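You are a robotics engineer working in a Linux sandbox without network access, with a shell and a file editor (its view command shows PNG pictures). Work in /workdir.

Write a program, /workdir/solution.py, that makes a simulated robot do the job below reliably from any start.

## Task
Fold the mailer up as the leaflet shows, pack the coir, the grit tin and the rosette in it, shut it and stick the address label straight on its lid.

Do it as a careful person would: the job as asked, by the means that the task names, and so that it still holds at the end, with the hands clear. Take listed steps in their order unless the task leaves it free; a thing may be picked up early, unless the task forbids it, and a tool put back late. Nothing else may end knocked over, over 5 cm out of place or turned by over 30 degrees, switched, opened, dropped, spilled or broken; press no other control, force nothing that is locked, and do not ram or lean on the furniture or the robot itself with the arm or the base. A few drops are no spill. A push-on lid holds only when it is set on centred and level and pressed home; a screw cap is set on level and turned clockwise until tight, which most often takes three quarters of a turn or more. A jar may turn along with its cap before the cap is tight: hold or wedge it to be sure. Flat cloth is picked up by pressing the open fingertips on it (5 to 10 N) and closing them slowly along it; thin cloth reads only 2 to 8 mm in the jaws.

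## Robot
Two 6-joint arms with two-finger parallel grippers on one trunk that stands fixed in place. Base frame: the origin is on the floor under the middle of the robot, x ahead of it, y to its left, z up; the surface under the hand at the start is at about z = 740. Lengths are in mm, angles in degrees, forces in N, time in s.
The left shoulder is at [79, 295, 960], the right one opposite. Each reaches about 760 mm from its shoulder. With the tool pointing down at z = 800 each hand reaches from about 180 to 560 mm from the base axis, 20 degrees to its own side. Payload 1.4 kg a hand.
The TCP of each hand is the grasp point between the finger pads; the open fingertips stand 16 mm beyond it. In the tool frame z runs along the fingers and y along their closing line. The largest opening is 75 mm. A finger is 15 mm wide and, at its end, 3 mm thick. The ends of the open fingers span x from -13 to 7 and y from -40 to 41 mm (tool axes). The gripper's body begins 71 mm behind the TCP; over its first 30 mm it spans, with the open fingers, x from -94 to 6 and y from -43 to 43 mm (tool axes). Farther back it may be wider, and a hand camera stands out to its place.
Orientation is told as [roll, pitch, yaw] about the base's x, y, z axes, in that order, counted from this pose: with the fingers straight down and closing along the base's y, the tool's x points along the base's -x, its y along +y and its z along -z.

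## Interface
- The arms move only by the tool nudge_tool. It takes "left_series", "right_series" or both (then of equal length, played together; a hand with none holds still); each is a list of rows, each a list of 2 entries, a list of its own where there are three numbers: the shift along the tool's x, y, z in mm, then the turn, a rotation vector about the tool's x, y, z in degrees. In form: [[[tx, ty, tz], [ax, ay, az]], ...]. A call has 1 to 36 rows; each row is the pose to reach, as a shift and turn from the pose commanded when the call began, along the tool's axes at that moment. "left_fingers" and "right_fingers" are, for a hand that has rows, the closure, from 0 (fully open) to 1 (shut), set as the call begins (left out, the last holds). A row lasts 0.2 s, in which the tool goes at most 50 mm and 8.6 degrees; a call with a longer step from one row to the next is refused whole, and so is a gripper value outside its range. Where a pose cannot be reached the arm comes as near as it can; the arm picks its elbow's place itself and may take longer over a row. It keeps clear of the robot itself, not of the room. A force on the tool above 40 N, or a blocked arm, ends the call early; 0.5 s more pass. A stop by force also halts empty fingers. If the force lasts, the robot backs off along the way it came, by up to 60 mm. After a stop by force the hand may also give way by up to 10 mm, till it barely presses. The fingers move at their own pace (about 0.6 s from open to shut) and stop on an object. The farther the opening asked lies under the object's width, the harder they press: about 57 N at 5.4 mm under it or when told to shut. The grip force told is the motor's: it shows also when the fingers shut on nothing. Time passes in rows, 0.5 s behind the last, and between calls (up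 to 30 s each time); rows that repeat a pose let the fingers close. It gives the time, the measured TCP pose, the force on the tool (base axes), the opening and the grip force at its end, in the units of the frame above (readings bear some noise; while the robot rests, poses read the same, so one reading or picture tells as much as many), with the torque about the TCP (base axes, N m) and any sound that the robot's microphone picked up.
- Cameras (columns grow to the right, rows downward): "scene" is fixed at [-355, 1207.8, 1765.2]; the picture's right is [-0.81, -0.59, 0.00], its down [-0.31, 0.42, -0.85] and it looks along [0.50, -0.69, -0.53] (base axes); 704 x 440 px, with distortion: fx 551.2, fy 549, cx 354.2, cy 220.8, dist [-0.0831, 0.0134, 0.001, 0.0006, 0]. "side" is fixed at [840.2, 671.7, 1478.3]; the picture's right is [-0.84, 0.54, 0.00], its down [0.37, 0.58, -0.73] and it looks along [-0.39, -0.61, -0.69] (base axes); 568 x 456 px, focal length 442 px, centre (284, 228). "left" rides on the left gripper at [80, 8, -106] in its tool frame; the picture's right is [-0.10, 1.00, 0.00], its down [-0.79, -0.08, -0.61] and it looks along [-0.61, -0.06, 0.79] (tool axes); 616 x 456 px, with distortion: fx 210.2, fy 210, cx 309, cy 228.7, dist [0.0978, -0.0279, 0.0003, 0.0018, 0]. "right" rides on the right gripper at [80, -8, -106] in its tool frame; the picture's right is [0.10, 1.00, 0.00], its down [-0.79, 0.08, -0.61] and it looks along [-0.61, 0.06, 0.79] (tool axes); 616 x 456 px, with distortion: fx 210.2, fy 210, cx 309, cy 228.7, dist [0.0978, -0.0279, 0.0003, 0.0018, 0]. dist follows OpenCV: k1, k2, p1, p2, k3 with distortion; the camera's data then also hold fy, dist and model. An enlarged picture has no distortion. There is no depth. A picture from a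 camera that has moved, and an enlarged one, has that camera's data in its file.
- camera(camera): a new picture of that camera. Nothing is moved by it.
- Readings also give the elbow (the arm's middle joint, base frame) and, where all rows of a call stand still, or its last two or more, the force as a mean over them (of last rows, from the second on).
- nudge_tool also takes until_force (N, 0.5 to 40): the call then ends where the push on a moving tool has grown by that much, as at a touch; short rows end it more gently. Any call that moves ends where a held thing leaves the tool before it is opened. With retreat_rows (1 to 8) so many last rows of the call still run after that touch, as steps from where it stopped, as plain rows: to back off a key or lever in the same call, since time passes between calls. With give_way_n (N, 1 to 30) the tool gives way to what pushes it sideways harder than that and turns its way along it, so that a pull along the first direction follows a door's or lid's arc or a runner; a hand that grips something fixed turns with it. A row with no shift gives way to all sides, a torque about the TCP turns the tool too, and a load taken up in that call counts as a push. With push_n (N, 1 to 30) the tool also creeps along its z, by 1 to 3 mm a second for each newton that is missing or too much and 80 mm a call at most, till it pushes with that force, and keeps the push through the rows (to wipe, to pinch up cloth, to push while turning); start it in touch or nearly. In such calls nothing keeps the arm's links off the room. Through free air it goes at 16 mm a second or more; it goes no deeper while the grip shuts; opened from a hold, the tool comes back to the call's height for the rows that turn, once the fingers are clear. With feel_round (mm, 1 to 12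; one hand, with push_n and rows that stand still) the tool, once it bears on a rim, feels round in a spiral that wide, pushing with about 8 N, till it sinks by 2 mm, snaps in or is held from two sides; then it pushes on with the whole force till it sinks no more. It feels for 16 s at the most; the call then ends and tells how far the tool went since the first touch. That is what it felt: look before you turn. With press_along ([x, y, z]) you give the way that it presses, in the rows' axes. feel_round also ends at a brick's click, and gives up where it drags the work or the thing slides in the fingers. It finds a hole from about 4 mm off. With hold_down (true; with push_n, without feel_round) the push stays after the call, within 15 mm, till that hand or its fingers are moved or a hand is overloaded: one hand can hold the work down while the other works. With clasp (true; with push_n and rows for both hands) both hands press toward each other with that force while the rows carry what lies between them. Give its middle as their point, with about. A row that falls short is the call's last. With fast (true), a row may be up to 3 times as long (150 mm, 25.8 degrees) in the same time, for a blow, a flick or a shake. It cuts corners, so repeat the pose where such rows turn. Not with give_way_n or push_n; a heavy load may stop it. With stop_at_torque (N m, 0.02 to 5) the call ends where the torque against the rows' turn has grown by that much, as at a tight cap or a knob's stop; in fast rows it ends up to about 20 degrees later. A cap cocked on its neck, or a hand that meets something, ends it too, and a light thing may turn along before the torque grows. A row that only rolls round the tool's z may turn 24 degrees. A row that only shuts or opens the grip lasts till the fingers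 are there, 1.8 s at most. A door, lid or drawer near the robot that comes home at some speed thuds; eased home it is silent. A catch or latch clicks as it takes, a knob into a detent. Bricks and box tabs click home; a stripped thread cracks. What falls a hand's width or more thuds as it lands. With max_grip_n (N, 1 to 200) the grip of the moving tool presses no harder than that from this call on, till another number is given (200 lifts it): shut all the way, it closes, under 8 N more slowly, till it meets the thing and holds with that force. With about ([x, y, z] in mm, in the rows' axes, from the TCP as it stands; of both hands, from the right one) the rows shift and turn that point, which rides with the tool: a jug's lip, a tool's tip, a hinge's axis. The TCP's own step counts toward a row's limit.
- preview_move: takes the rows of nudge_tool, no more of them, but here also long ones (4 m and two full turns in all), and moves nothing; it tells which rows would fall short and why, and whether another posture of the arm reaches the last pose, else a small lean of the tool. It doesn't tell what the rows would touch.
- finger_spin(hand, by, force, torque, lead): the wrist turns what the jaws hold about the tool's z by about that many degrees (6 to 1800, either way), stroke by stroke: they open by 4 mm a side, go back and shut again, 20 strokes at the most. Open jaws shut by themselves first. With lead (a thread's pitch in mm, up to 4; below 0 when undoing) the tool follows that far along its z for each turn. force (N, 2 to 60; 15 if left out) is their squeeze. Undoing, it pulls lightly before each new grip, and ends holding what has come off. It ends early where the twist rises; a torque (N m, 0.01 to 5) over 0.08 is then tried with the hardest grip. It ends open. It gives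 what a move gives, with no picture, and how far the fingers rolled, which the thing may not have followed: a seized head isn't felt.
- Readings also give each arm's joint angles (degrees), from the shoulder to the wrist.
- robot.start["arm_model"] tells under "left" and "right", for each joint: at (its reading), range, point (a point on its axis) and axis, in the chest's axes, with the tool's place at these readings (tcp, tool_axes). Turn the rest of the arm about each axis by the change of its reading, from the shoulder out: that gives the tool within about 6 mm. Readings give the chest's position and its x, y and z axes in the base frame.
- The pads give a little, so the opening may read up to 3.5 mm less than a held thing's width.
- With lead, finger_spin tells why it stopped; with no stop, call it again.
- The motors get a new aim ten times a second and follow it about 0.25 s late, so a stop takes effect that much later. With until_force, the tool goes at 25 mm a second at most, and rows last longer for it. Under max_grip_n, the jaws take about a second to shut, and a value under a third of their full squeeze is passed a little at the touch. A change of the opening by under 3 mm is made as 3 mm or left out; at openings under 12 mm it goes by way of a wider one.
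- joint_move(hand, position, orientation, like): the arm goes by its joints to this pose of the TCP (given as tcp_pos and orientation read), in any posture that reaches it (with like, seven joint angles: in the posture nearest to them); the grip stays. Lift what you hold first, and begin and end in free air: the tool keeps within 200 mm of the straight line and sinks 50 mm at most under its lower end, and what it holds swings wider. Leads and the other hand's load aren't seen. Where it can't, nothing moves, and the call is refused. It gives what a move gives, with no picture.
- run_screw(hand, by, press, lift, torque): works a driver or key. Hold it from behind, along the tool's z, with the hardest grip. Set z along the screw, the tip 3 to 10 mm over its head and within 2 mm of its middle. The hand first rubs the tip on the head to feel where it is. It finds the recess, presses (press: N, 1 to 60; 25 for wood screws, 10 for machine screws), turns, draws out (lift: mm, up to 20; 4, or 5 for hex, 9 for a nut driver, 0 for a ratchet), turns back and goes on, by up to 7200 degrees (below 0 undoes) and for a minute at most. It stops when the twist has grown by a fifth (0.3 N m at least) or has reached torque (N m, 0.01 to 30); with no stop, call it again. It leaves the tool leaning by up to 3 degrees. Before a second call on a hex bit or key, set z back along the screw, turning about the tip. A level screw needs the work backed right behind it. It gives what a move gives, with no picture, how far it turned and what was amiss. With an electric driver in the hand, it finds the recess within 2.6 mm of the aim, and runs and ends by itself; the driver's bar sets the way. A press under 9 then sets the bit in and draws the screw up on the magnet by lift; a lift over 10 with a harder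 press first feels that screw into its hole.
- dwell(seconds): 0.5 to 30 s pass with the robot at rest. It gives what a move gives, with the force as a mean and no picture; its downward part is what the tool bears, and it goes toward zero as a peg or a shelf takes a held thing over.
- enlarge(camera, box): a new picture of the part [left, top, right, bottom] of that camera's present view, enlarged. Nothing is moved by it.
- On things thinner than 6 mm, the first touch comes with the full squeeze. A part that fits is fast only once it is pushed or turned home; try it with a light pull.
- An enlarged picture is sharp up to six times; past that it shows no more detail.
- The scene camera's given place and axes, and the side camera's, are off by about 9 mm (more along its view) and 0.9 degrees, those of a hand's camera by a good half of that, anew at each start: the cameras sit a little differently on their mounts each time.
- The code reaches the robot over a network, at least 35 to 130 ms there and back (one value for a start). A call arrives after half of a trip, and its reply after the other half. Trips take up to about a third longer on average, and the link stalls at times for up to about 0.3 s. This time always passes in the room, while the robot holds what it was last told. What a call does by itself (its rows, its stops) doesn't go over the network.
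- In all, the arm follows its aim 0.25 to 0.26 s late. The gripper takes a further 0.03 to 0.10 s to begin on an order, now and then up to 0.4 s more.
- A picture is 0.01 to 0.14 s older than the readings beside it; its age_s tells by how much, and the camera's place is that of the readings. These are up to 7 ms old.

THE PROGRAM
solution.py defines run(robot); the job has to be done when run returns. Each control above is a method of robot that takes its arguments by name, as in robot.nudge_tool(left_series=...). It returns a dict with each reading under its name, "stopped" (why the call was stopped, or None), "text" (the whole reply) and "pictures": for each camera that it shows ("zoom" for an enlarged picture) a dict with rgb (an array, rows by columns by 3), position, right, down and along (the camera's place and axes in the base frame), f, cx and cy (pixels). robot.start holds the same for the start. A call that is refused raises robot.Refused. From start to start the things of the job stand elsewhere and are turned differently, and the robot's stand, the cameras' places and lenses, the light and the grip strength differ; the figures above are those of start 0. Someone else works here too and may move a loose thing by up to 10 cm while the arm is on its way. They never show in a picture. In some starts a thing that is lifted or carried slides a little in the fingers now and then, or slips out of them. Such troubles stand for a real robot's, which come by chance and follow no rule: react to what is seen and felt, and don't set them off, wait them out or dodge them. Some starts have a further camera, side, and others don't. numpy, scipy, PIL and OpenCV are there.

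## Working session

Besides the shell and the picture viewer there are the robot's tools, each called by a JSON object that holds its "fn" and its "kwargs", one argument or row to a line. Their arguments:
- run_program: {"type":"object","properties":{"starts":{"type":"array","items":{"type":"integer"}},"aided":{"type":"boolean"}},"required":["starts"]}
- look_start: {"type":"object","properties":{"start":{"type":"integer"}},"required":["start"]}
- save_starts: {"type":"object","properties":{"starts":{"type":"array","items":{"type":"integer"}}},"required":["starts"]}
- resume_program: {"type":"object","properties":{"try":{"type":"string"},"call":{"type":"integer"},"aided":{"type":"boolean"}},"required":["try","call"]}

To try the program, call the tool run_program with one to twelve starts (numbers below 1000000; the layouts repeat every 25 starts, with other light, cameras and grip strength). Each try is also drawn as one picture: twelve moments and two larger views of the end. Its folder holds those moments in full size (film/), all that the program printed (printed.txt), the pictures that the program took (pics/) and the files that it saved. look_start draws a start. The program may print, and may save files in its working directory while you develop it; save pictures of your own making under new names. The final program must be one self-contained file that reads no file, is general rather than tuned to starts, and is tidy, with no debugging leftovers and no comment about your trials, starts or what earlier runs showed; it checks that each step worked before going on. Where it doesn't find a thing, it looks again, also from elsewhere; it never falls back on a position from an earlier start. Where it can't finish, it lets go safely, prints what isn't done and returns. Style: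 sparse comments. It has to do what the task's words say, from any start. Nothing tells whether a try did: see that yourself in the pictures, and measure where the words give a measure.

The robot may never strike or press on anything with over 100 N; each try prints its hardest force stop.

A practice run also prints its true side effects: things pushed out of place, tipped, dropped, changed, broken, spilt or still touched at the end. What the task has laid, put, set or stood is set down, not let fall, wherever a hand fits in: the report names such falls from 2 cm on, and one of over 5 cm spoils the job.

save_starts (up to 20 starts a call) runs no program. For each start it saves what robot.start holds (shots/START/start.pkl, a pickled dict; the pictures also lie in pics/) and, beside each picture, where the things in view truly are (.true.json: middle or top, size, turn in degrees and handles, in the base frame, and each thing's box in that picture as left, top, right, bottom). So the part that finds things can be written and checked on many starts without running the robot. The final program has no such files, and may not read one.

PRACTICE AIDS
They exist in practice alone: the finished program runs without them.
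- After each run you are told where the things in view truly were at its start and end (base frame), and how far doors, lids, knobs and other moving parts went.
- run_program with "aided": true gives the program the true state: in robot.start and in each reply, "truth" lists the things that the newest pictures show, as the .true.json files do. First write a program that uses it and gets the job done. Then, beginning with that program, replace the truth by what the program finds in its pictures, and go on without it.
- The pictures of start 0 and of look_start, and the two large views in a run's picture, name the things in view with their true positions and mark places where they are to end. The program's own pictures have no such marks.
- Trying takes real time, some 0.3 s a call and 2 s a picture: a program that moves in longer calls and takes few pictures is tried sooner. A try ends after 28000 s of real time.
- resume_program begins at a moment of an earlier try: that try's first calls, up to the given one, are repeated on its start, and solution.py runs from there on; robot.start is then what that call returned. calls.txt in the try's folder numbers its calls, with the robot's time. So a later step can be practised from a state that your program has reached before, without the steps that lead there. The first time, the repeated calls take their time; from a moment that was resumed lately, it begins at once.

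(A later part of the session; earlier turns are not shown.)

```bash
cd /workdir && cat see.py; cat t64.py; cat t66.py
```

```text
from kin import *
class Cam:
    "A picture and its camera."
    def __init__(s,p):
        s.rgb=p['rgb']; s.o=vec(*p['position'])
        s.R=Rotation.from_matrix(np.stack([p['right'],p['down'],p['along']],1)).as_matrix()
        s.f=vec(p['f'],p.get('fy',p['f'])); s.c=vec(p['cx'],p['cy']); s.dist=vec(*p.get('dist',[0]*5))
        I=np.log(s.rgb.astype(np.float32)+12); s.tone=I.mean(2); s.warm=I[...,0]-I[...,2]
        grey=(cv2.blur(s.warm,(3,3))<.2)&(s.tone<4.8)
        s.arm=cv2.dilate(cv2.morphologyEx(grey.astype(np.uint8),cv2.MORPH_OPEN,np.ones((7,7))),np.ones((9,9)))
        s.img=np.dstack([s.tone,1.6*cv2.GaussianBlur(s.warm,(0,0),.7),s.arm.astype(np.float32)])
    def px(s,X):
        d=(X-s.o)@s.R; z=np.maximum(d[...,2],1); x,y=np.clip(d[...,0]/z,-1.9,1.9),np.clip(d[...,1]/z,-1.9,1.9)
        k1,k2,p1,p2,k3=s.dist; r=np.minimum(x*x+y*y,3.2); g=1+k1*r+k2*r*r+k3*r**3
        return np.stack([x*g+2*p1*x*y+p2*(r+2*x*x),y*g+p1*(r+2*y*y)+2*p2*x*y],-1)*s.f+s.c
    def ray(s,uv):
        K=np.array([[s.f[0],0,s.c[0]],[0,s.f[1],s.c[1]],[0,0,1]])
        n=cv2.undistortPointsIter(np.array(uv,float).reshape(-1,1,2),K,s.dist,None,None,(3,40,1e-8))[:,0]
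        return (np.c_[n,np.ones(len(n))]@s.R.T).reshape(*np.shape(uv)[:-1],3)
    def on(s,uv,z): r=s.ray(uv); return s.o+r*(z-s.o[2])/r[...,2:]
    def at(s,uv,img=None):
        m=uv.reshape(len(uv),-1,2).astype(np.float32); img=s.img if img is None else img
        v=cv2.remap(img,m[...,0],m[...,1],cv2.INTER_LINEAR,borderValue=(0,0,1) if img is s.img else 0)
        return v.reshape(*uv.shape[:-1],*img.shape[2:])
def mirrored(P): return P+[(a,-b) for a,b in P[::-1]]
# For each panel: its parent, a point of its hinge, the hinge's axis and the flat outline.
PARTS={'base':(None,(0,0),(0,1,0),mirrored([(-64,103),(64,103)])),
 'front':('base',(-64,0),(0,1,0),mirrored([(-133.5,100),(-64,100)])),
 'back':('base',(64,0),(0,-1,0),mirrored([(64,100),(133,100)])),
 'lid':('back',(133,0),(0,-1,0),mirrored([(133,93),(258,93)])),
 'tuck':('lid',(258,0),(0,-1,0),mirrored([(258,87),(298,87),(309,84),(317,76),(320,65)]))}
for g,k in ((1,'left'),(-1,'right')):
    for n,(parent,b,P) in {
        'front ear':('front',100,[(-67,100),(-67,157),(-71,161),(-116,161),(-128.5,136),(-131,100)]),
        'back ear':('back',100,[(67,100),(67,157),(71,161),(116,161),(128.5,136),(131,100)]),
        'wing':('lid',93,[(135,93),(136,100),(144,117),(161,137),(188,154),(230,154),(251,93)]),
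        'outer':('base',103,[(-66,103),(-66,173),(66,173),(66,103)]),
        'top':(k+' outer',172,[(-63,172),(-63,179),(63,179),(63,172)]),
        'inner':(k+' top',179,[(-62,179),(-58.5,246),(58.5,246),(62,179)])}.items():
        PARTS[k+' '+n]=(parent,(0,g*b),(g,0,0),[(a,g*v) for a,v in P])
NAMES=list(PARTS)
def chain(n): return [n]+chain(PARTS[n][0]) if n else []
MOVES=np.array([[m in chain(n) for m in NAMES] for n in NAMES])
CUT,CREASE,SLOT=0,1,2
def edgelets():
    "The cuts, creases and slots in short pieces: panel, kind, middle, span and outward normal."
    E=[]
    def add(i,u,v,kind,out):
        n=max(1,round(norm(v-u)/13))
        E.extend(np.r_[i,kind,u+(v-u)*(j+.5)/n,0,(v-u)/n,0,out,0] for j in range(n))
    def along(n,u,v): return all(abs(np.cross(np.r_[w-PARTS[n][1],0],PARTS[n][2])[2])<1.5 for w in (u,v))
    for i,n in enumerate(NAMES):
        P=np.array(PARTS[n][3],float)
        for u,v in zip(P,np.roll(P,-1,0)):
            out=unit([u[1]-v[1],v[0]-u[0]]); out*=np.sign(out@(u-P.mean(0)))
            if i and along(n,u,v): add(i,u,v,CREASE,out)
            elif norm(u-v)>7.5 and not any(PARTS[m][0]==n and along(m,u,v) for m in NAMES): add(i,u,v,CUT,out)
    for a in (-34,34):
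        for b in (-96.7,96.7):
            add(0,vec(a-12,b),vec(a+12,b),SLOT,vec(0,1))
            for e in (-1,1): add(0,vec(a+13.2*e,b-1.2),vec(a+13.2*e,b+1.2),CUT,vec(-e,0))
    E=np.array(E)
    return E[:,0].astype(int),E[:,1].astype(int),E[:,2:5],E[:,5:8],E[:,8:]
PANEL,KIND,MID,SPAN,OUT=edgelets()
def sides(P):
    P=np.array(P,float); N=(np.roll(P,-1,0)-P)[:,::-1]*(1,-1); N/=norm(N,1)[:,None]
    N*=np.sign(((P-P.mean(0))*N).sum(1))[:,None]
    return N,(N*P).sum(1)
SIDES=[sides(PARTS[n][3]) for n in NAMES]
class Mailer:
    "The mailer's place, axes and hinge angles."
    def __init__(s,o,R,angles=()): s.o=vec(*o); s.R=np.array(R); s.A=dict.fromkeys(NAMES,0.)|dict(angles)
    def copy(s): return Mailer(s.o,s.R,s.A)  #D
    def panels(s):
        P={}
        for n,(parent,p,axis,_) in PARTS.items():
            Rp,tp=P[parent] if parent else (s.R,s.o+1.5*s.R[:,2]); Q=rv(vec(*axis)*s.A[n]); p=vec(*p,0)
            P[n]=Rp@Q,tp+Rp@(p-Q@p)
        return np.array([v[0] for v in P.values()]),np.array([v[1] for v in P.values()])
    def edges(s,eye):
        "Middles and spans of the edge pieces, on the faces that are turned to the eye."
        Q,t=s.panels(); Qe=Q[PANEL]; turn=lambda V:np.einsum('nij,nj->ni',Qe,V)
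        X=turn(MID)+t[PANEL]; N=Qe[:,:,2]
        return X+1.5*N*np.sign(((eye-X)*N).sum(1))[:,None],turn(SPAN)
    def hidden(s,eye,X,slack=5):
        out=np.zeros(len(X),bool); far=norm(X-eye,1)
        for Q,t,(N,c) in zip(*s.panels(),SIDES):
            e=(eye-t)@Q; x=(X-t)@Q; k=e[2]/(e[2]-x[:,2]+1e-9); hit=e[:2]+(x[:,:2]-e[:2])*k[:,None]
            out|=(k>0)&((1-k)*far>slack)&(abs(x[:,2])>1.6)&((hit@N.T-c).max(1)<1.5)
        return out
def smooth(P,sigma,order=0):
    return gaussian_filter1d(P,sigma,1,order=order,mode='nearest')
def profiles(cam,box,reach):
    "For each visible edge piece, how much the picture looks like it at each distance across it."
    X,T=box.edges(cam.o); U=cam.px(X[:,None]+T[:,None]*np.linspace(-.4,.4,7)[:,None]); u=U[:,3]; t=U[:,6]-U[:,0]
    size=norm(t,1); n=t[:,::-1]*(1,-1)/(size[:,None]+1e-9); H,W=cam.tone.shape
    ok=~box.hidden(cam.o,X)&(abs(u-(W/2,H/2))<(W/2-4,H/2-4)).all(1)&((X-cam.o)@cam.R[:,2]>30)&(size>.5)
    i=np.flatnonzero(ok); d=np.arange(-reach,reach+.1,.5)
    if not len(i): return i,n[i],d,np.zeros((0,len(d))),0
    P=cam.at(U[i,None]+n[i,None,None]*d[:,None,None]).mean(2)
    step=2*norm(smooth(P[...,:2],1.6,1),2)
    outward=np.einsum('nij,nj->ni',box.panels()[0][PANEL[i]],OUT[i]); scale=norm(cam.px(X[i]+outward)-u[i],1)
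    widths=np.array([2.5,4,6,9]); pick=abs(np.log(widths/(4.5*scale[:,None]+1e-3))).argmin(1)
    valley=np.stack([w*w*smooth(P[...,0],w,2) for w in widths])[pick,np.arange(len(i))]
    flat=(KIND[i]==SLOT)|(KIND[i]==CREASE)&(abs(np.array(list(box.A.values())))[PANEL[i]]<15)
    g=np.where(flat[:,None],np.maximum(valley,0)/np.where(KIND[i]==SLOT,.12,.02)[:,None],step/.05)
    peak=(g>=np.roll(g,1,1))&(g>np.roll(g,-1,1))&(smooth(P[...,2],2)<.02)
    apart=u[i,None]-u[i]; across=abs((apart*n[i]).sum(2)); along=abs((apart*t[i]).sum(2))/size[i]
    piled=((across<2.5)&(along<.3*(size[i]+size[i,None]))&(abs(n[i]@n[i].T)>.9)).sum(1)
    weight=np.minimum(1,.3+size[i]/8)/piled; in_view=((cam.at(u[i,None])[:,0,2]<.1)/piled).sum()
    return i,n[i],d,peak*g*g/(1+g*g)*weight[:,None],in_view
def twists(box,X,i):
    "How points of the panels move for a unit of each of the mailer's parameters."
    Q,t=box.panels(); J=np.zeros((len(X),3,5+len(NAMES))); J[:,:,:3]=np.eye(3)
    for k in range(3): J[:,:,3+k]=np.cross(np.eye(3)[k],X-box.o)*np.pi/180
    for k,n in enumerate(NAMES[1:],1):
        J[:,:,5+k]=np.cross(Q[k]@PARTS[n][2],X-t[k]-Q[k]@(*PARTS[n][1],0))*np.pi/180*MOVES[PANEL[i],k][:,None]
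    return J
def grad(cam,X,n): return np.stack([((cam.px(X+e*.1)-cam.px(X))*n).sum(1)*10 for e in np.eye(3)],1)
def fit(cam,box,B,sigmas=(6,4,2.5,1.5,1,.8),z=None):
    """Moves the mailer onto the picture's edges. The columns of B are the changes of
    (x, y, z, turn about x, y, z, hinge angles) that one standard deviation allows."""
    z=np.zeros(B.shape[1]) if z is None else z; now=moved(box,B@z)
    for sigma in sigmas:
        i,n,d,g,count=profiles(cam,now,int(2.5*sigma+8))
        if len(i)<8: return box,0.,0
        X=now.edges(cam.o)[0][i]; J=np.einsum('ni,nij->nj',grad(cam,X,n),twists(now,X,i))@B; z0=z
        for _ in range(6):
            w=g*np.exp(-.5*((d-(J@(z-z0))[:,None])/sigma)**2); total=w.sum(1)
            aim=(w@d)/(total+1e-9)+J@z0; k=total/(total+.3)/max(sigma,1.5)**2
            z=np.linalg.solve(J.T*k@J+np.eye(len(z)),J.T*k@aim)
        now=moved(box,B@z)
    good=(g*np.exp(-.5*((d-(J@(z-z0))[:,None])/sigma)**2)).max(1)
    now.z=z
    now.good=(i,good)  #D
    return now,good.sum()-z@z/4,count
def moved(box,v): return Mailer(box.o+v[:3],rv(v[3:6])@box.R,{n:box.A[n]+a for n,a in zip(NAMES,np.r_[0,v[6:]])})
def about(box,point,shift,turn):
    "Parameter changes for shifts and for turns about a point."
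    B=np.zeros((5+len(NAMES),6)); B[:3,:3]=np.eye(3)*shift; B[3:6,3:]=np.eye(3)*turn
    B[:3,3:]=np.cross(np.eye(3),box.o-point).T*np.radians(turn)
    return B
def likeness(cam,box):
    _,_,d,g,count=profiles(cam,box,6)
    return (g*np.exp(-d*d/4)).max(1,initial=0).sum()-.15*count
def follow(cam,box,shift=8,tilt=0,**loose):
    "The mailer as a picture shows it and the share of edges found, from a guess with these spreads."
    hinges=[loose.get(n.replace(' ','_'),1.5) for n in NAMES[1:]]; rigid=about(box,box.o,1,1)*(shift,shift,2*tilt,tilt,tilt,shift/2.5)
    B=np.c_[about(box,cam.o,1,.3),rigid,np.eye(5+len(NAMES))[:,6:]*hinges]; e=np.eye(B.shape[1])
    def worth(z): return likeness(cam,moved(box,B@z))-z@z/4
    def refine(z,sigmas):
        now=fit(cam,box,B,sigmas,z)[0]
        return getattr(now,'z',z)
    starts=[0*e[0]]+[g*e[k] for k in (6,7,9,10,11) for g in (-1.3,1.3) if norm(B[:,k])>2]
    z=max((refine(z,(6,3.5,2,1.2)) for z in starts),key=worth)
    for _ in range(2):
        for k,spread in enumerate(hinges,12):
            if spread>4:
                best=max((z+e[k]*(v-z[k]) for v in np.arange(-2.6,2.7,max(3/spread,.09))),key=worth)
                if abs(best[k]-z[k])*spread>2: z=max(z,refine(best,(2,1.2)),key=worth)
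        z=max(z,refine(z,(4,2.5,1.5,1)),key=worth)
    now,score,count=fit(cam,box,B,(1,.8),z)
    if not count: return box,0
    found=moved(box,B[:,6:]@now.z[6:])
    found.good=now.good  #D
    return found,score/(count+20)
def draw(cam,box,scale=1):
    im=cv2.resize(cam.rgb,None,fx=scale,fy=scale,interpolation=cv2.INTER_CUBIC); X,T=box.edges(cam.o); ok=~box.hidden(cam.o,X)&((X-cam.o)@cam.R[:,2]>30)
    good=dict(zip(*box.good)) if hasattr(box,'good') else {}
    for j in np.flatnonzero(ok):
        a,b=(cam.px(X[j]+np.outer([-.25,.25],T[j]))+.5)*scale-.5
        cv2.line(im,tuple((a*16).astype(int)),tuple((b*16).astype(int)),(0,255,0) if good.get(j,0)>.3 else (255,0,255),1,cv2.LINE_AA,4)
    return im
def fingertips(cam,guess):
    "Where the dark fingers end in a hand's picture, near the guessed pixels."
    out=[]; k=4
    for u in np.round(guess).astype(int):
        crop=cam.rgb[u[1]-30:u[1]+45,u[0]-40:u[0]+40].astype(np.float32)
        red=cv2.resize(cv2.GaussianBlur(crop[...,0],(0,0),.6),None,fx=k,fy=k,interpolation=cv2.INTER_CUBIC)
        level=(np.percentile(red[-60:],8)+np.median(red[:160]))/2
        for _ in range(2):
            dark=cv2.morphologyEx((red<level).astype(np.uint8),cv2.MORPH_OPEN,np.ones((7,7)))
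            label=cv2.connectedComponents(dark)[1]; low=label[-1][label[-1]>0]
            if not len(low): return None
            ys,xs=np.nonzero(label==np.bincount(low).argmax()); y=ys.min(); x=xs[ys<y+3*k].mean()
            if not (4*k<=y<54*k and 8*k<x<72*k): return None
            level=(np.percentile(red[y+5*k:y+20*k,int(x)-3*k:int(x)+3*k],15)+np.median(red[y-4*k:y+4*k,int(x)-8*k:int(x)+8*k]))/2
        out.append(u+(-40,-30)+(vec(x,y-.5)+.5)/k-.5)
    return np.array(out)
def overhead(cam,z,x,y,step,img=None):
    "The picture laid on the level plane at z; rows run along x and columns along y."
    X,Y=np.meshgrid(np.arange(*x,step),np.arange(*y,step),indexing='ij'); P=np.dstack([X,Y,X*0+z])
    return cam.at(np.where(((P-cam.o)@cam.R[:,2]>20)[...,None],cam.px(P),-9),img)
def blank_guesses(cam,count=3):
    "Places at which the outline of the flat blank parts greyer card from warmer wood."
    V=cv2.resize(overhead(cam,TABLE+3,(0,900),(-500,600),2.),None,fx=.5,fy=.5,interpolation=cv2.INTER_AREA)
    G=np.dstack(np.gradient(cv2.GaussianBlur(V[...,1],(0,0),1.2))); G*=(cv2.dilate(V[...,2],np.ones((3,3)))<.1)[...,None]/(norm(G,2)[...,None]+.03)
    G=cv2.GaussianBlur(G.astype(np.float32),(0,0),1); found=[]; cut=(KIND==CUT)&(PANEL>0)
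    for yaw in range(-48,49,3):
        Q=rv((0,0,yaw))[:2,:2]; K=np.zeros((171,171,2),np.float32); i=np.round(MID[cut,:2]@Q.T/4).astype(int)+85
        np.add.at(K,(i[:,0],i[:,1]),OUT[cut,:2]@Q.T)
        S=sum(cv2.filter2D(G[...,c],-1,K[...,c],borderType=cv2.BORDER_CONSTANT) for c in (0,1))[50:145,70:190]
        r,c=np.unravel_index(S.argmax(),S.shape); found.append((S.max(),201+4*r,-219+4*c,yaw))
    best=[]
    for f in sorted(found)[::-1]:
        if all(norm(vec(*f[1:])-b[1:])>12 for b in best): best.append(f)
    return [Mailer((x,y,TABLE),rv((0,0,yaw))) for _,x,y,yaw in best[:count]]
def ring(r,z): return [(r*cd(a),r*sd(a),z) for a in range(0,360,15)]
def slab(a,b,*heights): return [(u*a/2,v*b/2,z) for u in (-1,1) for v in (-1,1) for z in heights]
SHAPES={'coir':vec(*slab(64,44,1,22)),'grit tin':vec(*ring(25,22)),'rosette':vec(*ring(25,21),*ring(13,31),*ring(14,8)),'label':vec(*slab(92,100,0))}
TIPPED=(SHAPES['rosette']-18*UP)@rv((0,60,0)).T+17*UP
FAN=vec(*ring(1,0))[:,:2]
def blobs(cam,name):
    "Outlines of the patches that have a thing's colour, judged against the wood's."
    I=np.log(cv2.GaussianBlur(cam.rgb,(0,0),.7)+12.); r,g,b=(I-np.median(I[cam.warm>=min(.5,cam.warm.max())],0)).transpose(2,0,1); green=g-.6*r-.4*b
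    masks=[green>.14] if name=='coir' else [green<-.11] if name=='rosette' else [(b-r>.34)&(b>v)&(green<.2) for v in (-.4,-.1,.2,.5)]
    for mask in masks:
        mask=cv2.morphologyEx(mask.astype(np.uint8),cv2.MORPH_OPEN,np.ones((2,2)),anchor=(0,0))
        mask=cv2.morphologyEx(np.roll(mask,(1,1),(0,1)),cv2.MORPH_CLOSE,np.ones((3,3)))
        yield from (c[:,0] for c in cv2.findContours(mask,cv2.RETR_EXTERNAL,cv2.CHAIN_APPROX_NONE)[0] if len(c)>20)
def find(cam,name,z,tipped=False):
    "Places (x, y, yaw) at which a thing on the level z fits the picture, each with its misfit in mm."
    shape=TIPPED if tipped else SHAPES[name]; found=[]
    def outline(v): return cam.px(shape@rv((0,0,v[2])).T+(*v[:2],z))
    for blob in blobs(cam,name):
        X=cam.on(blob.mean(0),z+shape[:,2].mean()); scale=norm(X-cam.o)/cam.f[0]; reach=(blob@FAN.T).max(0)
        if not (120<X[0]<780 and abs(X[1])<760 and (X-cam.o)@cam.R[:,2]>0): continue
        if not .5<cv2.contourArea(cv2.convexHull(blob))/cv2.contourArea(cv2.convexHull(outline((*X[:2],0)).astype(np.float32)))<1.7: continue
        def misfit(v): return np.r_[((outline(v)@FAN.T).max(0)+v[3]-reach)*scale,v[3]*2]
        turns=range(0,360,45) if tipped else {'coir':(0,45,90,135),'label':(-60,-20,20,60)}.get(name,(0,))
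        best=min((least_squares(misfit,(*X[:2],yaw,0),loss='soft_l1',x_scale=(1,1,1,.5),max_nfev=25) for yaw in turns),key=lambda f:f.cost)
        found.append((np.sqrt(np.mean(best.fun**2)),vec(*best.x[:2],(best.x[2]+90)%180-90)))
    return sorted(found,key=lambda f:f[0])
def hanging(dx,dy,turn,kink,sag,curl):
    "The corners of a label's free parts in the axes of the corner that is held."
    o,Q=vec(dx,dy-11,0),rv(UP*turn)@rv((0,kink,0)); corners=[]; end=30.7*vec(cd(curl),-sd(curl))
    for column,bend in enumerate((0,sag,curl)):
        Q=Q@rv((-bend,0,0)); line=[end+(30.7,0),(30.7,0),(0,0)]+[end*(-1,1)]*(column>0)
        corners+=[o+Q@(x,y,z) for x,z in line for y in (0,33.3)]; o=o+Q@(0,33.3,0)
    return np.array(corners)
def slip(cam,bend,Q):
    "Shift and turn of a label that hangs from a corner at bend with the axes Q, or None."
    mean,spread=vec(0,0,0,13,9,2),vec(5,5,6,6,5,2)
    def outline(z): return cam.px(hanging(*mean+spread*z[:6])@Q.T+bend+UP*z[6]*2)
    first=outline(np.zeros(7)); free=FAN@unit(cam.px(bend-15*Q[:,0])-first.mean(0))<.55; found=[]
    for blob in blobs(cam,'label'):
        if cv2.contourArea(blob)>1500 and norm(blob.mean(0)-first.mean(0))<70:
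            reach=(blob@FAN.T).max(0)
            found.append(least_squares(lambda z:np.r_[((outline(z)@FAN.T).max(0)-reach)[free],z],np.zeros(7),loss='soft_l1'))
    best=min(found,key=lambda f:f.cost,default=None)
    print('slip costs',[f.cost for f in found])  #D
    return spread[:3]*best.x[:3] if best and best.cost<14 else None
def table_end(cam):
    "The y at which the wood ends on the right, where a wall may stand."
    V=overhead(cam,TABLE,(230,700),(-850,-400),5.); known=V[...,2]<.1; warm=V[...,1]
    wood=(known&(warm>.7*np.percentile(warm[known],90))).sum(0)-.4*known.sum(0)
    return -850+5*np.cumsum(wood).argmin()
import sys,glob,pickle,re
from job import *
import dev
runs=sorted(glob.glob('runs/17[69]_*')+glob.glob('runs/18[012]_*'))[int(sys.argv[1])::2]
for r in runs:
    try: k=int(re.search(r'^(\d+) crease_back:\d+ LOOK',open(r+'/log.txt').read(),re.M)[1])
    except Exception: continue
    h,rgb,o,Rr,f,c,dist,box,shift,tilt,loose,true,_=pickle.load(open(r+'/looks/%03d.pkl'%k,'rb'))
    cam=Cam(dict(rgb=rgb,position=o,right=Rr[:,0],down=Rr[:,1],along=Rr[:,2],f=f[0],fy=f[1],cx=c[0],cy=c[1],dist=dist)); out=[]
    for wall,lid in ((137,8),(98,57)):
        b=Mailer(box.o,box.R,box.A|{'back':wall,'lid':lid}); fb,sh=follow(cam,b,12,**loose); out.append((sh,fb.A['back'],fb.A['lid'],*(true.R.T@(fb.o-true.o))[:2]))
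    print(r[5:],' | '.join('%.2f %3.0f %3.0f e%2.0f %2.0f'%v for v in out),'<<<' if out[1][0]>out[0][0]-.03 else '',flush=True)
from rp import *
run='183_start1011'; err,blank=calib(run)
A={'front':90,'back':90}
for h in SG: A|={h+' front ear':90,h+' back ear':90,h+' outer':90,h+' top':88,h+' inner':92,h+' wing':85}
ims=[]
box=Mailer((404,14,740),rv((0,0,2)),A|{'lid':-5,'tuck':50})
for k,guess,loose in ((533,{},dict(lid=10,tuck=15,left_wing=12,right_wing=12)),(538,{},dict(lid=10,tuck=15,left_wing=12,right_wing=12)),(540,{},dict(lid=10,tuck=15,left_wing=12,right_wing=12)),(548,{'lid':10,'tuck':114},dict(lid=10,tuck=20)),(551,{'lid':26,'tuck':135},dict(lid=10,tuck=20)),(555,{'lid':42,'tuck':135},dict(lid=10,tuck=20)),(556,{},dict(lid=5,tuck=20,left_wing=6)),(560,{'lid':68},dict(lid=10,tuck=20)),(561,{},dict(lid=5,tuck=20,left_wing=6)),(572,{'lid':85,'tuck':90},dict(lid=14,tuck=8)),(577,{},dict(lid=5,tuck=8)),(579,{},dict(lid=5,tuck=8))):
    cam=shot(run,k).view(err); box.A.update(guess); box,sh=follow(cam,box,15,0,**loose)
    print(k,round(sh,2),'%.0f %.0f %.0f'%(*box.o[:2],logR(box.R)[2]),{n:round(box.A[n]) for n in ('front','back','lid','tuck','left wing','right wing')})
```

```bash
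cd /workdir && for r in 180_start53 180_start61 181_start36 182_start102; do echo "#### $r"; W=150 ./sg $r shut_box turn_box 2>/dev/null | tail -22; done; grep -n "^==" runs/182_start102/log.txt
```

```text
#### 180_start53
650 pinch_tuck:457 LOOK L q0.39 err -2 -11 r0.1 t0 lid=10/12 tuck=118/125
651 pinch_tuck:458 insi L 27 6 157 F -8 8 0 w37.1 tuck=136
652 pinch_tuck:458 insi L 19 5 143 F 4 -2 3 w32.6 lid=20 tuck=147
653 pinch_tuck:460 LOOK L q0.44 err -4 -11 r-0.2 t0 lid=23/20 tuck=146/146
654 shut:464 insi L 6 5 132 F 6 -4 5 w32.6 lid=32 x=394
655 shut:464 insi L -4 5 118 F 3 -4 4 w32.6 lid=45
656 shut:464 insi L -11 5 106 F 1 -3 4 w32.6 lid=55
657 shut:464 insi L -15 5 96 F 0 1 6 w32.6 lid=62 y=10
658 shut:464 insi L -18 5 83 F -1 1 6 w32.6 lid=72 x=396
659 shut:465 LOOK L q0.41 err -1 2 r-0.1 t0 lid=72/72 tuck=139/147
660 shut:467 trav R 34 44 153 F -7 4 -2 w0
661 shut:467 go R 8 47 90 F 3 0 6 w0 lid=75 Rinn=95
662 shut:467 insi L -62 -2 116 F 2 -4 -3 w35.4 tuck=102 x=399
663 shut:468 go R 7 48 72 F -3 5 15 w0 lid=91 tuck=89
664 shut:468 hold R 7 47 73 F -2 4 11 w0
665 shut:468 hold R 7 48 72 F -1 2 18 w0
666 shut:469 go L -65 62 143 F 1 -4 -1 w35.4
667 shut:469 trav L -64 213 167 F -6 0 -1 w35.4
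668 shut:469 unho R 7 47 134 F 1 0 -2 w0
669 approach:72 trav R -50 218 173 F 5 -1 -1 w0
670 shut:470 LOOK R q0.52 err -1 -1 r0.6 t0 lid=91/91? tuck=88/89?
== turn_box /670 t=1224
#### 180_start61
510 pinch_tuck:457 LOOK L q0.41 err 2 2 r-0.9 t0 lid=14/13 tuck=116/120 Linn=90/97
511 pinch_tuck:458 insi L 26 12 156 F -5 3 2 w37.3 lid=16 tuck=132 x=406 yaw=-1
512 pinch_tuck:458 insi L 21 11 144 F -7 6 -1 w32.4 back=91 lid=22 tuck=144
513 pinch_tuck:460 LOOK L q0.46 err 0 -2 r-0.3 t0 lid=23/22 tuck=144/144 Linn=91/97
514 shut:464 insi L 17 11 137 F 5 -2 5 w32.4 lid=24 tuck=147 Ltop=88 Linn=92 x=401
515 shut:464 insi L 0 11 120 F 5 -3 3 w32.4 lid=43 Lwin=88
516 shut:464 insi L -7 12 107 F 2 -4 4 w32.4 lid=55
517 shut:464 insi L -12 12 97 F -1 2 6 w32.4 lid=62
518 shut:464 insi L -15 12 84 F -1 1 5 w32.4 lid=73
519 shut:465 LOOK L q0.45 err 1 -2 r-0.1 t0 lid=73/73 tuck=141/146 Lwin=83/89
520 shut:467 trav R 32 48 157 F -8 4 -2 w0
521 shut:467 go R 9 48 94 F 1 0 2 w0
522 shut:467 insi L -48 13 116 F 3 -5 -2 w35.2 lid=66 tuck=105 x=395 y=10
523 shut:468 go R 14 46 73 F -1 1 7 w0 lid=91 tuck=89
524 shut:468 hold R 14 46 72 F -1 1 10 w0
525 shut:468 hold R 13 47 71 F 0 0 19 w0
526 shut:469 go L -49 76 144 F 0 -4 -1 w35.2
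527 shut:469 trav L -40 215 169 F -5 -1 -3 w35.2
528 shut:469 unho R 15 45 135 F 1 0 -3 w0 lid=78 tuck=99
529 approach:72 trav R -51 217 171 F 4 0 0 w0
530 shut:470 LOOK R q0.45 err 0 -1 r-0.0 t0 lid=89/78? tuck=87/99?
== turn_box /530 t=950
#### 181_start36
549 pinch:482 LOOK L q0.40 err 0 2 r-0.2 t0 lid=25/19 tuck=146/144 Rtop=86/73
550 lower_lid:492 insi L 8 11 133 F 7 -6 4 w32.9 lid=32
551 lower_lid:492 insi L -3 11 120 F 4 -5 2 w32.9 lid=44 Rwin=88
552 lower_lid:494 LOOK R q0.48 err 0 1 r0.1 t0 lid=44/44 tuck=144/146 Rtop=86/73
553 lower_lid:494 LOOK L q0.43 err 0 3 r-0.1 t0 lid=45/44 tuck=146/146 Rtop=86/73
554 lower_lid:492 insi L -11 11 108 F 3 -5 3 w32.9 lid=54
555 lower_lid:492 insi L -15 10 98 F 1 1 5 w32.9 lid=62
556 lower_lid:492 insi L -18 11 85 F -2 0 6 w32.9 lid=72
557 lower_lid:494 LOOK R q0.33 err 0 1 r0.0 t0 lid=74/72 tuck=146/145
558 lower_lid:494 LOOK L q0.35 err 1 5 r0.0 t0 lid=76/72 tuck=133/145
559 shut:502 trav R 35 41 154 F -8 4 -1 w0
560 shut:502 go R 8 46 88 F 6 0 5 w0 lid=75
561 shut:502 insi L -63 8 118 F 3 -5 -3 w32.4 tuck=102 y=11
562 shut:503 go R 7 46 71 F -2 4 12 w0 lid=91 tuck=89
563 shut:503 hold R 7 46 71 F -4 4 10 w0
564 shut:503 hold R 6 46 70 F 1 1 18 w0
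565 shut:504 go L -63 72 144 F 3 -5 0 w32.4
566 shut:504 trav L -60 216 168 F -5 0 -2 w32.4
567 shut:504 unho R 8 44 134 F 0 1 -3 w0 lid=78 tuck=99
568 approach:74 trav R -51 214 170 F 0 1 -1 w0
569 shut:505 LOOK R q0.42 err 1 0 r-0.6 t0 lid=87/78? tuck=86/99? Rtop=86/73 Rinn=92/106
== turn_box /569 t=1021
#### 182_start102
472 pinch:486 LOOK L q0.41 err -2 -1 r0.3 t0 lid=25/23 tuck=143/144 Rtop=87/77
473 lower_lid:496 insi L 1 14 132 F 5 -5 6 w32.6 lid=35 Rwin=88
474 lower_lid:496 insi L -9 15 118 F 2 -5 4 w32.6 lid=48
475 lower_lid:498 LOOK R q0.41 err 1 2 r0.2 t0 lid=47/48 tuck=142/144 Rtop=87/77
476 lower_lid:498 LOOK L q0.41 err -1 -2 r0.3 t0 lid=48/48 tuck=144/144 Rtop=87/77
477 lower_lid:496 insi L -16 13 105 F 1 -1 3 w32.8 lid=57 x=406
478 lower_lid:496 insi L -19 13 95 F -1 1 5 w32.8 lid=64 y=7
479 lower_lid:496 insi L -21 13 84 F 0 1 5 w32.8 lid=72
480 lower_lid:498 LOOK R q0.33 err 0 1 r0.4 t0 lid=72/72 tuck=144/144
481 lower_lid:498 LOOK L q0.42 err -2 -3 r0.6 t0 lid=71/72 tuck=144/144
482 shut:509 trav R 32 46 159 F -2 2 0 w0
483 shut:509 go R 4 53 92 F 3 1 5 w0 Rinn=102
484 shut:509 insi L -65 8 117 F 3 -5 -4 w32.2 tuck=103 x=410
485 shut:510 go R 2 52 72 F -4 6 7 w0 lid=91 tuck=89
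486 shut:510 hold R 2 52 72 F 1 3 11 w0
487 shut:510 hold R 2 53 71 F 0 1 17 w0
488 shut:511 go L -67 71 142 F 0 -5 0 w32.2
489 shut:511 trav L -64 209 168 F -4 1 0 w32.2
490 shut:511 unho R 4 50 134 F 0 1 -4 w0 y=9
491 approach:74 trav R -54 222 173 F 6 -1 0 w0
492 shut:512 LOOK R q0.47 err -1 0 r0.2 t0 lid=90/91? tuck=86/89? Rtop=87/77 Rinn=93/102
== turn_box /492 t=850
1:== prepare /0 t=0
21:== take_wing /31 t=39
81:== raise_back /90 t=132
101:== crease_back /109 t=173
114:== raise_front /120 t=194
139:== first_ears /140 t=232
180:== second_ears /180 t=317
201:== first_side /200 t=362
233:== second_side /231 t=413
289:== to_packing /286 t=498
297:== pack /293 t=508
373:== fold_flaps /366 t=624
466:== shut_box /458 t=794
501:== turn_box /492 t=850
529:== peel /523 t=883
542:== stick /535 t=902
577:== press /568 t=957
608:== end /598 t=998
```

```bash
cd /workdir && for r in 180_start53 180_start61 180_start68 181_start36 181_start40 182_start79 182_start102 182_start109; do echo "#### $r"; W=150 ./sg $r turn_box | grep -E "lid=|tuck=|^==" ; done
```

```text
#### 180_start53
== turn_box /670 t=1224
702 drag:42 shif L -25 72 138 F 1 -1 -2 w0 R 19 77 132 F 1 -1 -2 w0 lid=78 x=416 yaw=22
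== peel /713 t=1282
== stick /725 t=1302
726 approach:72 trav L -37 223 169 F 5 -2 1 w0 tuck=99
727 stick:531 LOOK L q0.45 err 0 -1 r0.1 t0 lid=88/78 tuck=88/99
736 stick:540 go R -28 42 84 F 1 1 6 w0 lid=84 tuck=95 lab 2 1 82 r-1 t4 [813.0, 831.0]
738 dab:528 go L 27 4 79 F 2 -3 9 w0 lid=87 tuck=93 lab 2 0 80 r-1 t2 [812.0, 828.0]
739 dab:528 feel L 26 4 77 F 1 0 11 w0 lid=90 tuck=90 lab 1 0 77 r-1 t1 [810.0, 824.0]
== press /756 t=1357
== end /785 t=1398
#### 180_start61
== turn_box /530 t=950
540 drag:32 LOOK L q0.35 err 2 -5 r0.5 t0 lid=90/78
== peel /561 t=980
== stick /575 t=1000
577 stick:531 LOOK L q0.45 err 2 0 r-0.2 t0 lid=89/79 tuck=86/99
595 stick:540 go R -45 114 88 F -1 2 -4 w0.1 lid=84 tuck=95 yaw=9 lab -40 -96 113 r18 t78 [820.0, 885.0]
597 dab:528 go L 11 -78 78 F -1 1 4 w0 lid=88 tuck=92 lab -41 -96 107 r17 t82 [814.0, 881.0]
598 dab:528 feel L 11 -78 73 F 2 0 11 w0 lid=91 tuck=88 lab -31 -89 104 r6 t91 [810.0, 879.0]
607 dab:528 feel L 14 -136 18 F -1 -1 6 w0 lid=89 tuck=90 y=117 lab -25 -87 106 r-6 t100 [812.0, 880.0]
616 stick:541 hold L -10 -132 23 F 2 -4 3 w0 lid=87 tuck=92 x=404 y=129 lab -25 -98 101 r-17 t126 [814.0, 868.0]
== press /625 t=1079
631 dab:528 feel L -7 -132 20 F -1 -1 6 w0 lid=84 tuck=95 y=156 lab -43 -94 95 r-67 t115 [775.0, 894.0]
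635 dab:528 feel L 26 -97 73 F 0 0 9 w0 lid=91 tuck=90 lab -10 -57 149 r-71 t112 [826.0, 952.0]
674 take_stock:565 LOOK R q0.40 err 2 -1 r-0.0 t0 back=91/91? lid=90/91? tuck=87/89? Lwin=91/89 Rwin=73/89
676 take_stock:565 LOOK L q0.39 err 1 0 r-0.2 t0 back=92/91? lid=89/91? tuck=87/89? Lwin=93/89 Rwin=74/89
== press /676 t=1157
#### 180_start68
== turn_box /490 t=842
511 drag:42 shif L -24 69 134 F 2 1 -3 w0 R 32 78 130 F 1 -1 -2 w0 lid=79 x=412 yaw=17
515 drag:32 LOOK L q0.31 err 5 -8 r1.4 t0 lid=89/79
526 drag:42 shif L -14 74 135 F 1 0 -2 w0 R 18 80 132 F 2 0 -3 w0 lid=91
== peel /550 t=922
== stick /562 t=941
== press /594 t=993
== end /623 t=1033
#### 181_start36
== turn_box /569 t=1021
== peel /577 t=1026
== stick /591 t=1047
594 offer:566 LOOK L q0.41 err 0 -2 r-1.1 t0 lid=90/78 tuck=87/99
596 offer:567 LOOK L q0.43 err -1 -2 r-1.3 t0 lid=90/78 tuck=87/99 Rtop=86/73 Rinn=92/106
604 stick:578 go R -26 37 86 F 0 1 -5 w0.1 lid=83 tuck=96 lab 3 1 84 r-3 t6 [813.0, 834.0]
607 dab:563 feel L 29 0 77 F 1 0 10 w0 lid=89 tuck=91 y=9 lab 2 0 80 r-2 t0 [812.0, 828.0]
611 dab:563 feel L 28 -31 77 F 3 -1 11 w0 lid=91 lab 2 1 77 r-2 t2 [808.0, 825.0]
615 stick:579 hold L 4 -30 77 F 5 -3 8 w0 tuck=89 lab 2 0 77 r-2 t2 [808.0, 825.0]
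== press /624 t=1100
== end /654 t=1141
#### 181_start40
== turn_box /488 t=861
522 drag:42 shif L 5 75 131 F 1 -1 -3 w0 R 29 67 130 F 1 -1 -2 w0 lid=80 yaw=10
== peel /534 t=918
535 peel:550 trav R -171 385 135 F 1 0 4 w36 tuck=98 lab 0 3 75 r1 t0 [814.0, 816.0]
== stick /547 t=938
550 offer:566 LOOK L q0.43 err 2 1 r-0.5 t0 lid=88/80 tuck=87/98 Lout=96/90
553 offer:567 LOOK L q0.44 err 2 1 r-0.4 t0 lid=88/80 tuck=87/98
560 stick:578 go R -28 38 89 F -1 3 -3 w0 lid=82 lab 2 4 85 r1 t7 [814.0, 836.0]
562 dab:563 go L 25 6 80 F -1 1 5 w0 tuck=96 lab 2 4 84 r1 t6 [814.0, 834.0]
563 dab:563 feel L 25 6 74 F 0 0 9 w0 lid=90 tuck=89 y=35 lab 1 3 78 r1 t1 [809.0, 826.0]
== press /580 t=994
== end /610 t=1035
#### 182_start79
== turn_box /464 t=839
482 drag:42 shif L -21 71 135 F 1 0 -3 w0 R 23 78 128 F 2 0 -2 w0 lid=85 x=413
== peel /493 t=873
== stick /506 t=894
508 approach:74 trav L -54 219 170 F 4 -2 1 w0 tuck=94
509 offer:573 LOOK L q0.49 err -2 -3 r-0.5 t0 tuck=87/94 Linn=91/98
512 offer:574 LOOK L q0.48 err -2 -3 r-0.4 t0 tuck=87/94
521 dab:570 feel L 25 -1 75 F 1 -1 11 w0 lid=90 tuck=90 lab -2 0 77 r-1 t1 [810.0, 824.0]
== press /539 t=948
== end /569 t=988
#### 182_start102
== turn_box /492 t=850
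512 drag:42 shif L -14 67 136 F 0 -1 -3 w0 R 17 79 126 F 2 -1 -3 w0 lid=79 x=415 y=5 yaw=15
== peel /523 t=883
== stick /535 t=902
536 offer:573 go R -173 354 207 F 0 0 -3 w0.2 tuck=99
538 offer:573 LOOK L q0.42 err 0 0 r-0.3 t0 lid=88/79 tuck=86/99 Lout=96/90
541 offer:574 LOOK L q0.44 err 0 0 r-0.4 t0 lid=88/79 tuck=86/99 Rtop=87/77 Rinn=92/102
547 stick:585 go R -27 39 84 F 0 1 5 w0.2 lid=83 tuck=96 lab 2 1 84 r-1 t6 [814.0, 834.0]
549 dab:570 go L 27 7 80 F 3 -3 8 w0 lid=85 lab 1 1 82 r-1 t4 [813.0, 831.0]
550 dab:570 feel L 27 7 77 F 2 -2 11 w0 lid=88 tuck=92 y=3 lab 1 1 80 r-1 t1 [812.0, 827.0]
558 stick:586 hold L 5 -24 76 F 4 -5 7 w0 lid=91 tuck=89 lab 1 1 76 r-1 t2 [808.0, 824.0]
== press /568 t=957
== end /598 t=998
#### 182_start109
== turn_box /505 t=871
523 drag:42 shif L 5 71 133 F 2 -1 -3 w0 R 30 71 133 F 1 -1 -2 w0 lid=79
527 drag:32 LOOK L q0.37 err 5 -4 r0.6 t0 lid=89/79
538 drag:42 shif L -3 79 132 F 1 -1 -3 w0 R 24 70 131 F 1 0 -3 w0 lid=90
552 drag:42 shif L 0 72 133 F 0 0 -3 w0 R 24 72 132 F 0 0 -3 w0 lid=78
565 drag:32 LOOK L q0.34 err 3 1 r0.7 t0 lid=88/78
575 drag:42 shif L -7 75 134 F 2 -1 -3 w0 R 28 73 128 F 1 1 -2 w0 lid=91 x=420 yaw=7
== peel /600 t=990
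== stick /614 t=1012
== press /647 t=1066
== end /677 t=1107
```

```bash
cd /workdir && cat > t67.py <<'E'
import glob,re
for r in sorted(glob.glob('runs/17[69]_*')+glob.glob('runs/18[012]_*')):
    try: t=open(r+'/log.txt').read()
    except Exception: continue
    if '== shut_box' not in t: continue
    pre=t[:t.index('== shut_box')]; s=t[t.index('== shut_box'):]; e=s.index('== turn_box') if '== turn_box' in s else len(s); after=s[e:]; s=s[:e]
    rows=[l for l in s.split('\n') if 'LOOK' not in l]
    tk=[int(x) for l in rows for x in re.findall(r' tuck=(-?\d+)',l)]
    ws=[float(x) for l in rows if ' insi L' in l for x in re.findall(r' w([\d.]+)',l)[:1]]
    wing=lambda k:[int(x) for l in pre.split('\n') if 'LOOK' not in l for x in re.findall(' '+k+r'win=(-?\d+)',l)]
    Lw,Rw=wing('L'),wing('R')
    lids=[int(x) for l in (s[s.rfind('hold'):]+after).split('\n') if 'LOOK' not in l for x in re.findall(r' lid=(-?\d+)',l)]
    print(r[5:],'tuck max',max(tk,default=0),'w',ws[-6:],'wings max',max(Lw),max(Rw),'rest',Lw[-1],Rw[-1],'sprung' if lids and min(lids)<86 else '','drags',len(re.findall(r'drag:\d+ LOOK',after))//2, [l for l in s.split('\n') if l.startswith('shutting')])
E
python3 t67.py
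```

```text
176_start33 tuck max 141 w [32.9, 32.9, 32.9, 32.9, 32.9, 32.4] wings max 158 162 rest 85 86  drags 1 []
176_start35 tuck max 139 w [32.5, 32.5, 32.5, 32.5, 32.5, 35.1] wings max 160 160 rest 86 87  drags 0 []
179_start50 tuck max 138 w [33.8, 33.8, 33.8, 33.8, 33.8, 33.3] wings max 162 161 rest 85 86  drags 1 []
179_start52 tuck max 137 w [32.5, 32.5, 32.5, 32.5, 32.5, 35.3] wings max 151 161 rest 85 87  drags 1 []
179_start54 tuck max 138 w [32.5, 32.5, 32.5, 32.5, 32.6, 35.2] wings max 162 150 rest 85 83  drags 1 []
179_start55 tuck max 134 w [33.3, 33.3, 33.3, 33.3, 33.3, 33.0] wings max 160 160 rest 84 84  drags 2 []
179_start56 tuck max 131 w [33.3, 33.3, 33.3, 33.3, 33.3, 32.7] wings max 160 161 rest 84 86  drags 3 []
179_start57 tuck max 89 w [33.9, 33.6, 33.6, 33.9, 33.6, 33.6] wings max 161 162 rest 86 86 sprung drags 0 []
179_start59 tuck max 137 w [33.8, 33.8, 33.8, 33.8, 33.8, 33.4] wings max 158 161 rest 83 87  drags 1 []
179_start62 tuck max 144 w [32.5, 32.7, 32.7, 32.7, 32.7, 35.1] wings max 161 163 rest 86 87  drags 1 []
179_start66 tuck max 133 w [33.7, 33.8, 33.8, 33.7, 33.8, 33.3] wings max 160 150 rest 85 83  drags 1 []
179_start70 tuck max 137 w [34.2, 34.2, 34.2, 34.2, 34.2, 33.8] wings max 162 150 rest 87 83  drags 2 []
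179_start72 tuck max 89 w [33.8, 33.8, 33.8, 33.8, 33.8, 33.8] wings max 161 162 rest 85 86 sprung drags 0 []
180_start51 tuck max 143 w [34.0, 34.0, 34.0, 34.0, 34.0, 33.6] wings max 160 160 rest 85 85  drags 1 []
180_start53 tuck max 147 w [32.6, 32.6, 32.6, 32.6, 32.6, 35.4] wings max 156 164 rest 88 89 sprung drags 2 []
180_start61 tuck max 147 w [32.4, 32.4, 32.4, 32.4, 32.4, 35.2] wings max 149 163 rest 83 87 sprung drags 1 []
180_start65 tuck max 162 w [33.4, 33.6, 33.6, 33.6, 33.6, 33.4] wings max 149 149 rest 83 83 sprung drags 0 []
180_start68 tuck max 147 w [32.5, 32.5, 32.5, 32.5, 32.5, 35.2] wings max 151 149 rest 85 83 sprung drags 3 []
180_start69 tuck max 140 w [34.3, 34.3, 34.3, 34.3, 34.0, 34.0] wings max 161 160 rest 86 86  drags 1 []
180_start71 tuck max 146 w [34.4, 33.6, 34.0, 34.0, 34.0, 33.6] wings max 161 160 rest 85 85  drags 1 []
180_start77 tuck max 143 w [32.6, 32.6, 32.6, 32.6, 32.6, 35.2] wings max 150 161 rest 83 86  drags 1 []
180_start82 tuck max 144 w [32.8, 32.8, 32.8, 32.8, 32.8, 35.2] wings max 161 164 rest 87 89  drags 1 []
180_start87 tuck max 145 w [33.5, 33.5, 33.5, 33.5, 33.6, 33.1] wings max 161 163 rest 86 88  drags 1 []
181_start28 tuck max 143 w [33.6, 33.6, 33.6, 33.6, 33.6, 33.0] wings max 160 161 rest 86 86  drags 2 []
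181_start36 tuck max 145 w [32.9, 32.9, 32.9, 32.9, 32.9, 32.4] wings max 163 160 rest 90 86 sprung drags 0 []
181_start40 tuck max 142 w [33.6, 33.6, 33.6, 33.6, 33.6, 32.8] wings max 163 161 rest 88 87 sprung drags 2 []
181_start42 tuck max 147 w [32.7, 32.7, 32.7, 32.7, 32.7, 32.1] wings max 161 160 rest 86 86  drags 2 []
181_start75 tuck max 141 w [33.6, 33.6, 33.9, 33.6, 33.9, 33.3] wings max 161 162 rest 87 86  drags 1 []
181_start80 tuck max 146 w [32.5, 32.5, 32.5, 32.5, 32.5, 35.0] wings max 162 161 rest 90 87  drags 1 []
181_start81 tuck max 144 w [32.3, 32.3, 32.3, 32.3, 32.7, 32.7] wings max 163 160 rest 90 85  drags 0 []
181_start95 tuck max 143 w [32.6, 32.6, 32.6, 32.6, 32.6, 32.2] wings max 161 161 rest 86 86  drags 1 []
182_start101 tuck max 144 w [32.9, 32.9, 32.9, 32.9, 32.9, 32.3] wings max 162 161 rest 86 88  drags 2 []
182_start102 tuck max 144 w [32.6, 32.6, 32.8, 32.8, 32.8, 32.2] wings max 161 161 rest 89 85 sprung drags 1 []
182_start106 tuck max 143 w [34.2, 34.6, 34.6, 34.6, 34.2, 33.8] wings max 163 162 rest 87 88  drags 1 []
182_start108 tuck max 142 w [33.5, 33.5, 33.5, 33.5, 33.5, 32.8] wings max 161 160 rest 86 87  drags 1 []
182_start109 tuck max 146 w [34.2, 34.6, 34.6, 34.6, 33.8, 33.8] wings max 162 161 rest 88 86 sprung drags 5 []
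182_start110 tuck max 143 w [32.4, 32.4, 32.4, 32.4, 32.4, 35.3] wings max 160 162 rest 85 87  drags 1 []
182_start113 tuck max 144 w [32.6, 32.6, 32.6, 32.6, 32.6, 32.3] wings max 161 163 rest 87 88  drags 1 []
182_start116 tuck max 141 w [33.6, 33.6, 33.9, 33.6, 33.9, 33.1] wings max 163 162 rest 88 88  drags 1 []
182_start123 tuck max 143 w [44.0, 37.1, 33.3, 33.3, 33.2, 33.2] wings max 161 161 rest 88 85 sprung drags 0 []
182_start124 tuck max 141 w [33.8, 34.0, 34.0, 34.0, 34.0, 33.5] wings max 163 160 rest 90 88  drags 1 []
182_start79 tuck max 145 w [32.4, 32.6, 32.6, 32.6, 32.4, 35.3] wings max 160 161 rest 89 87 sprung drags 1 []
```

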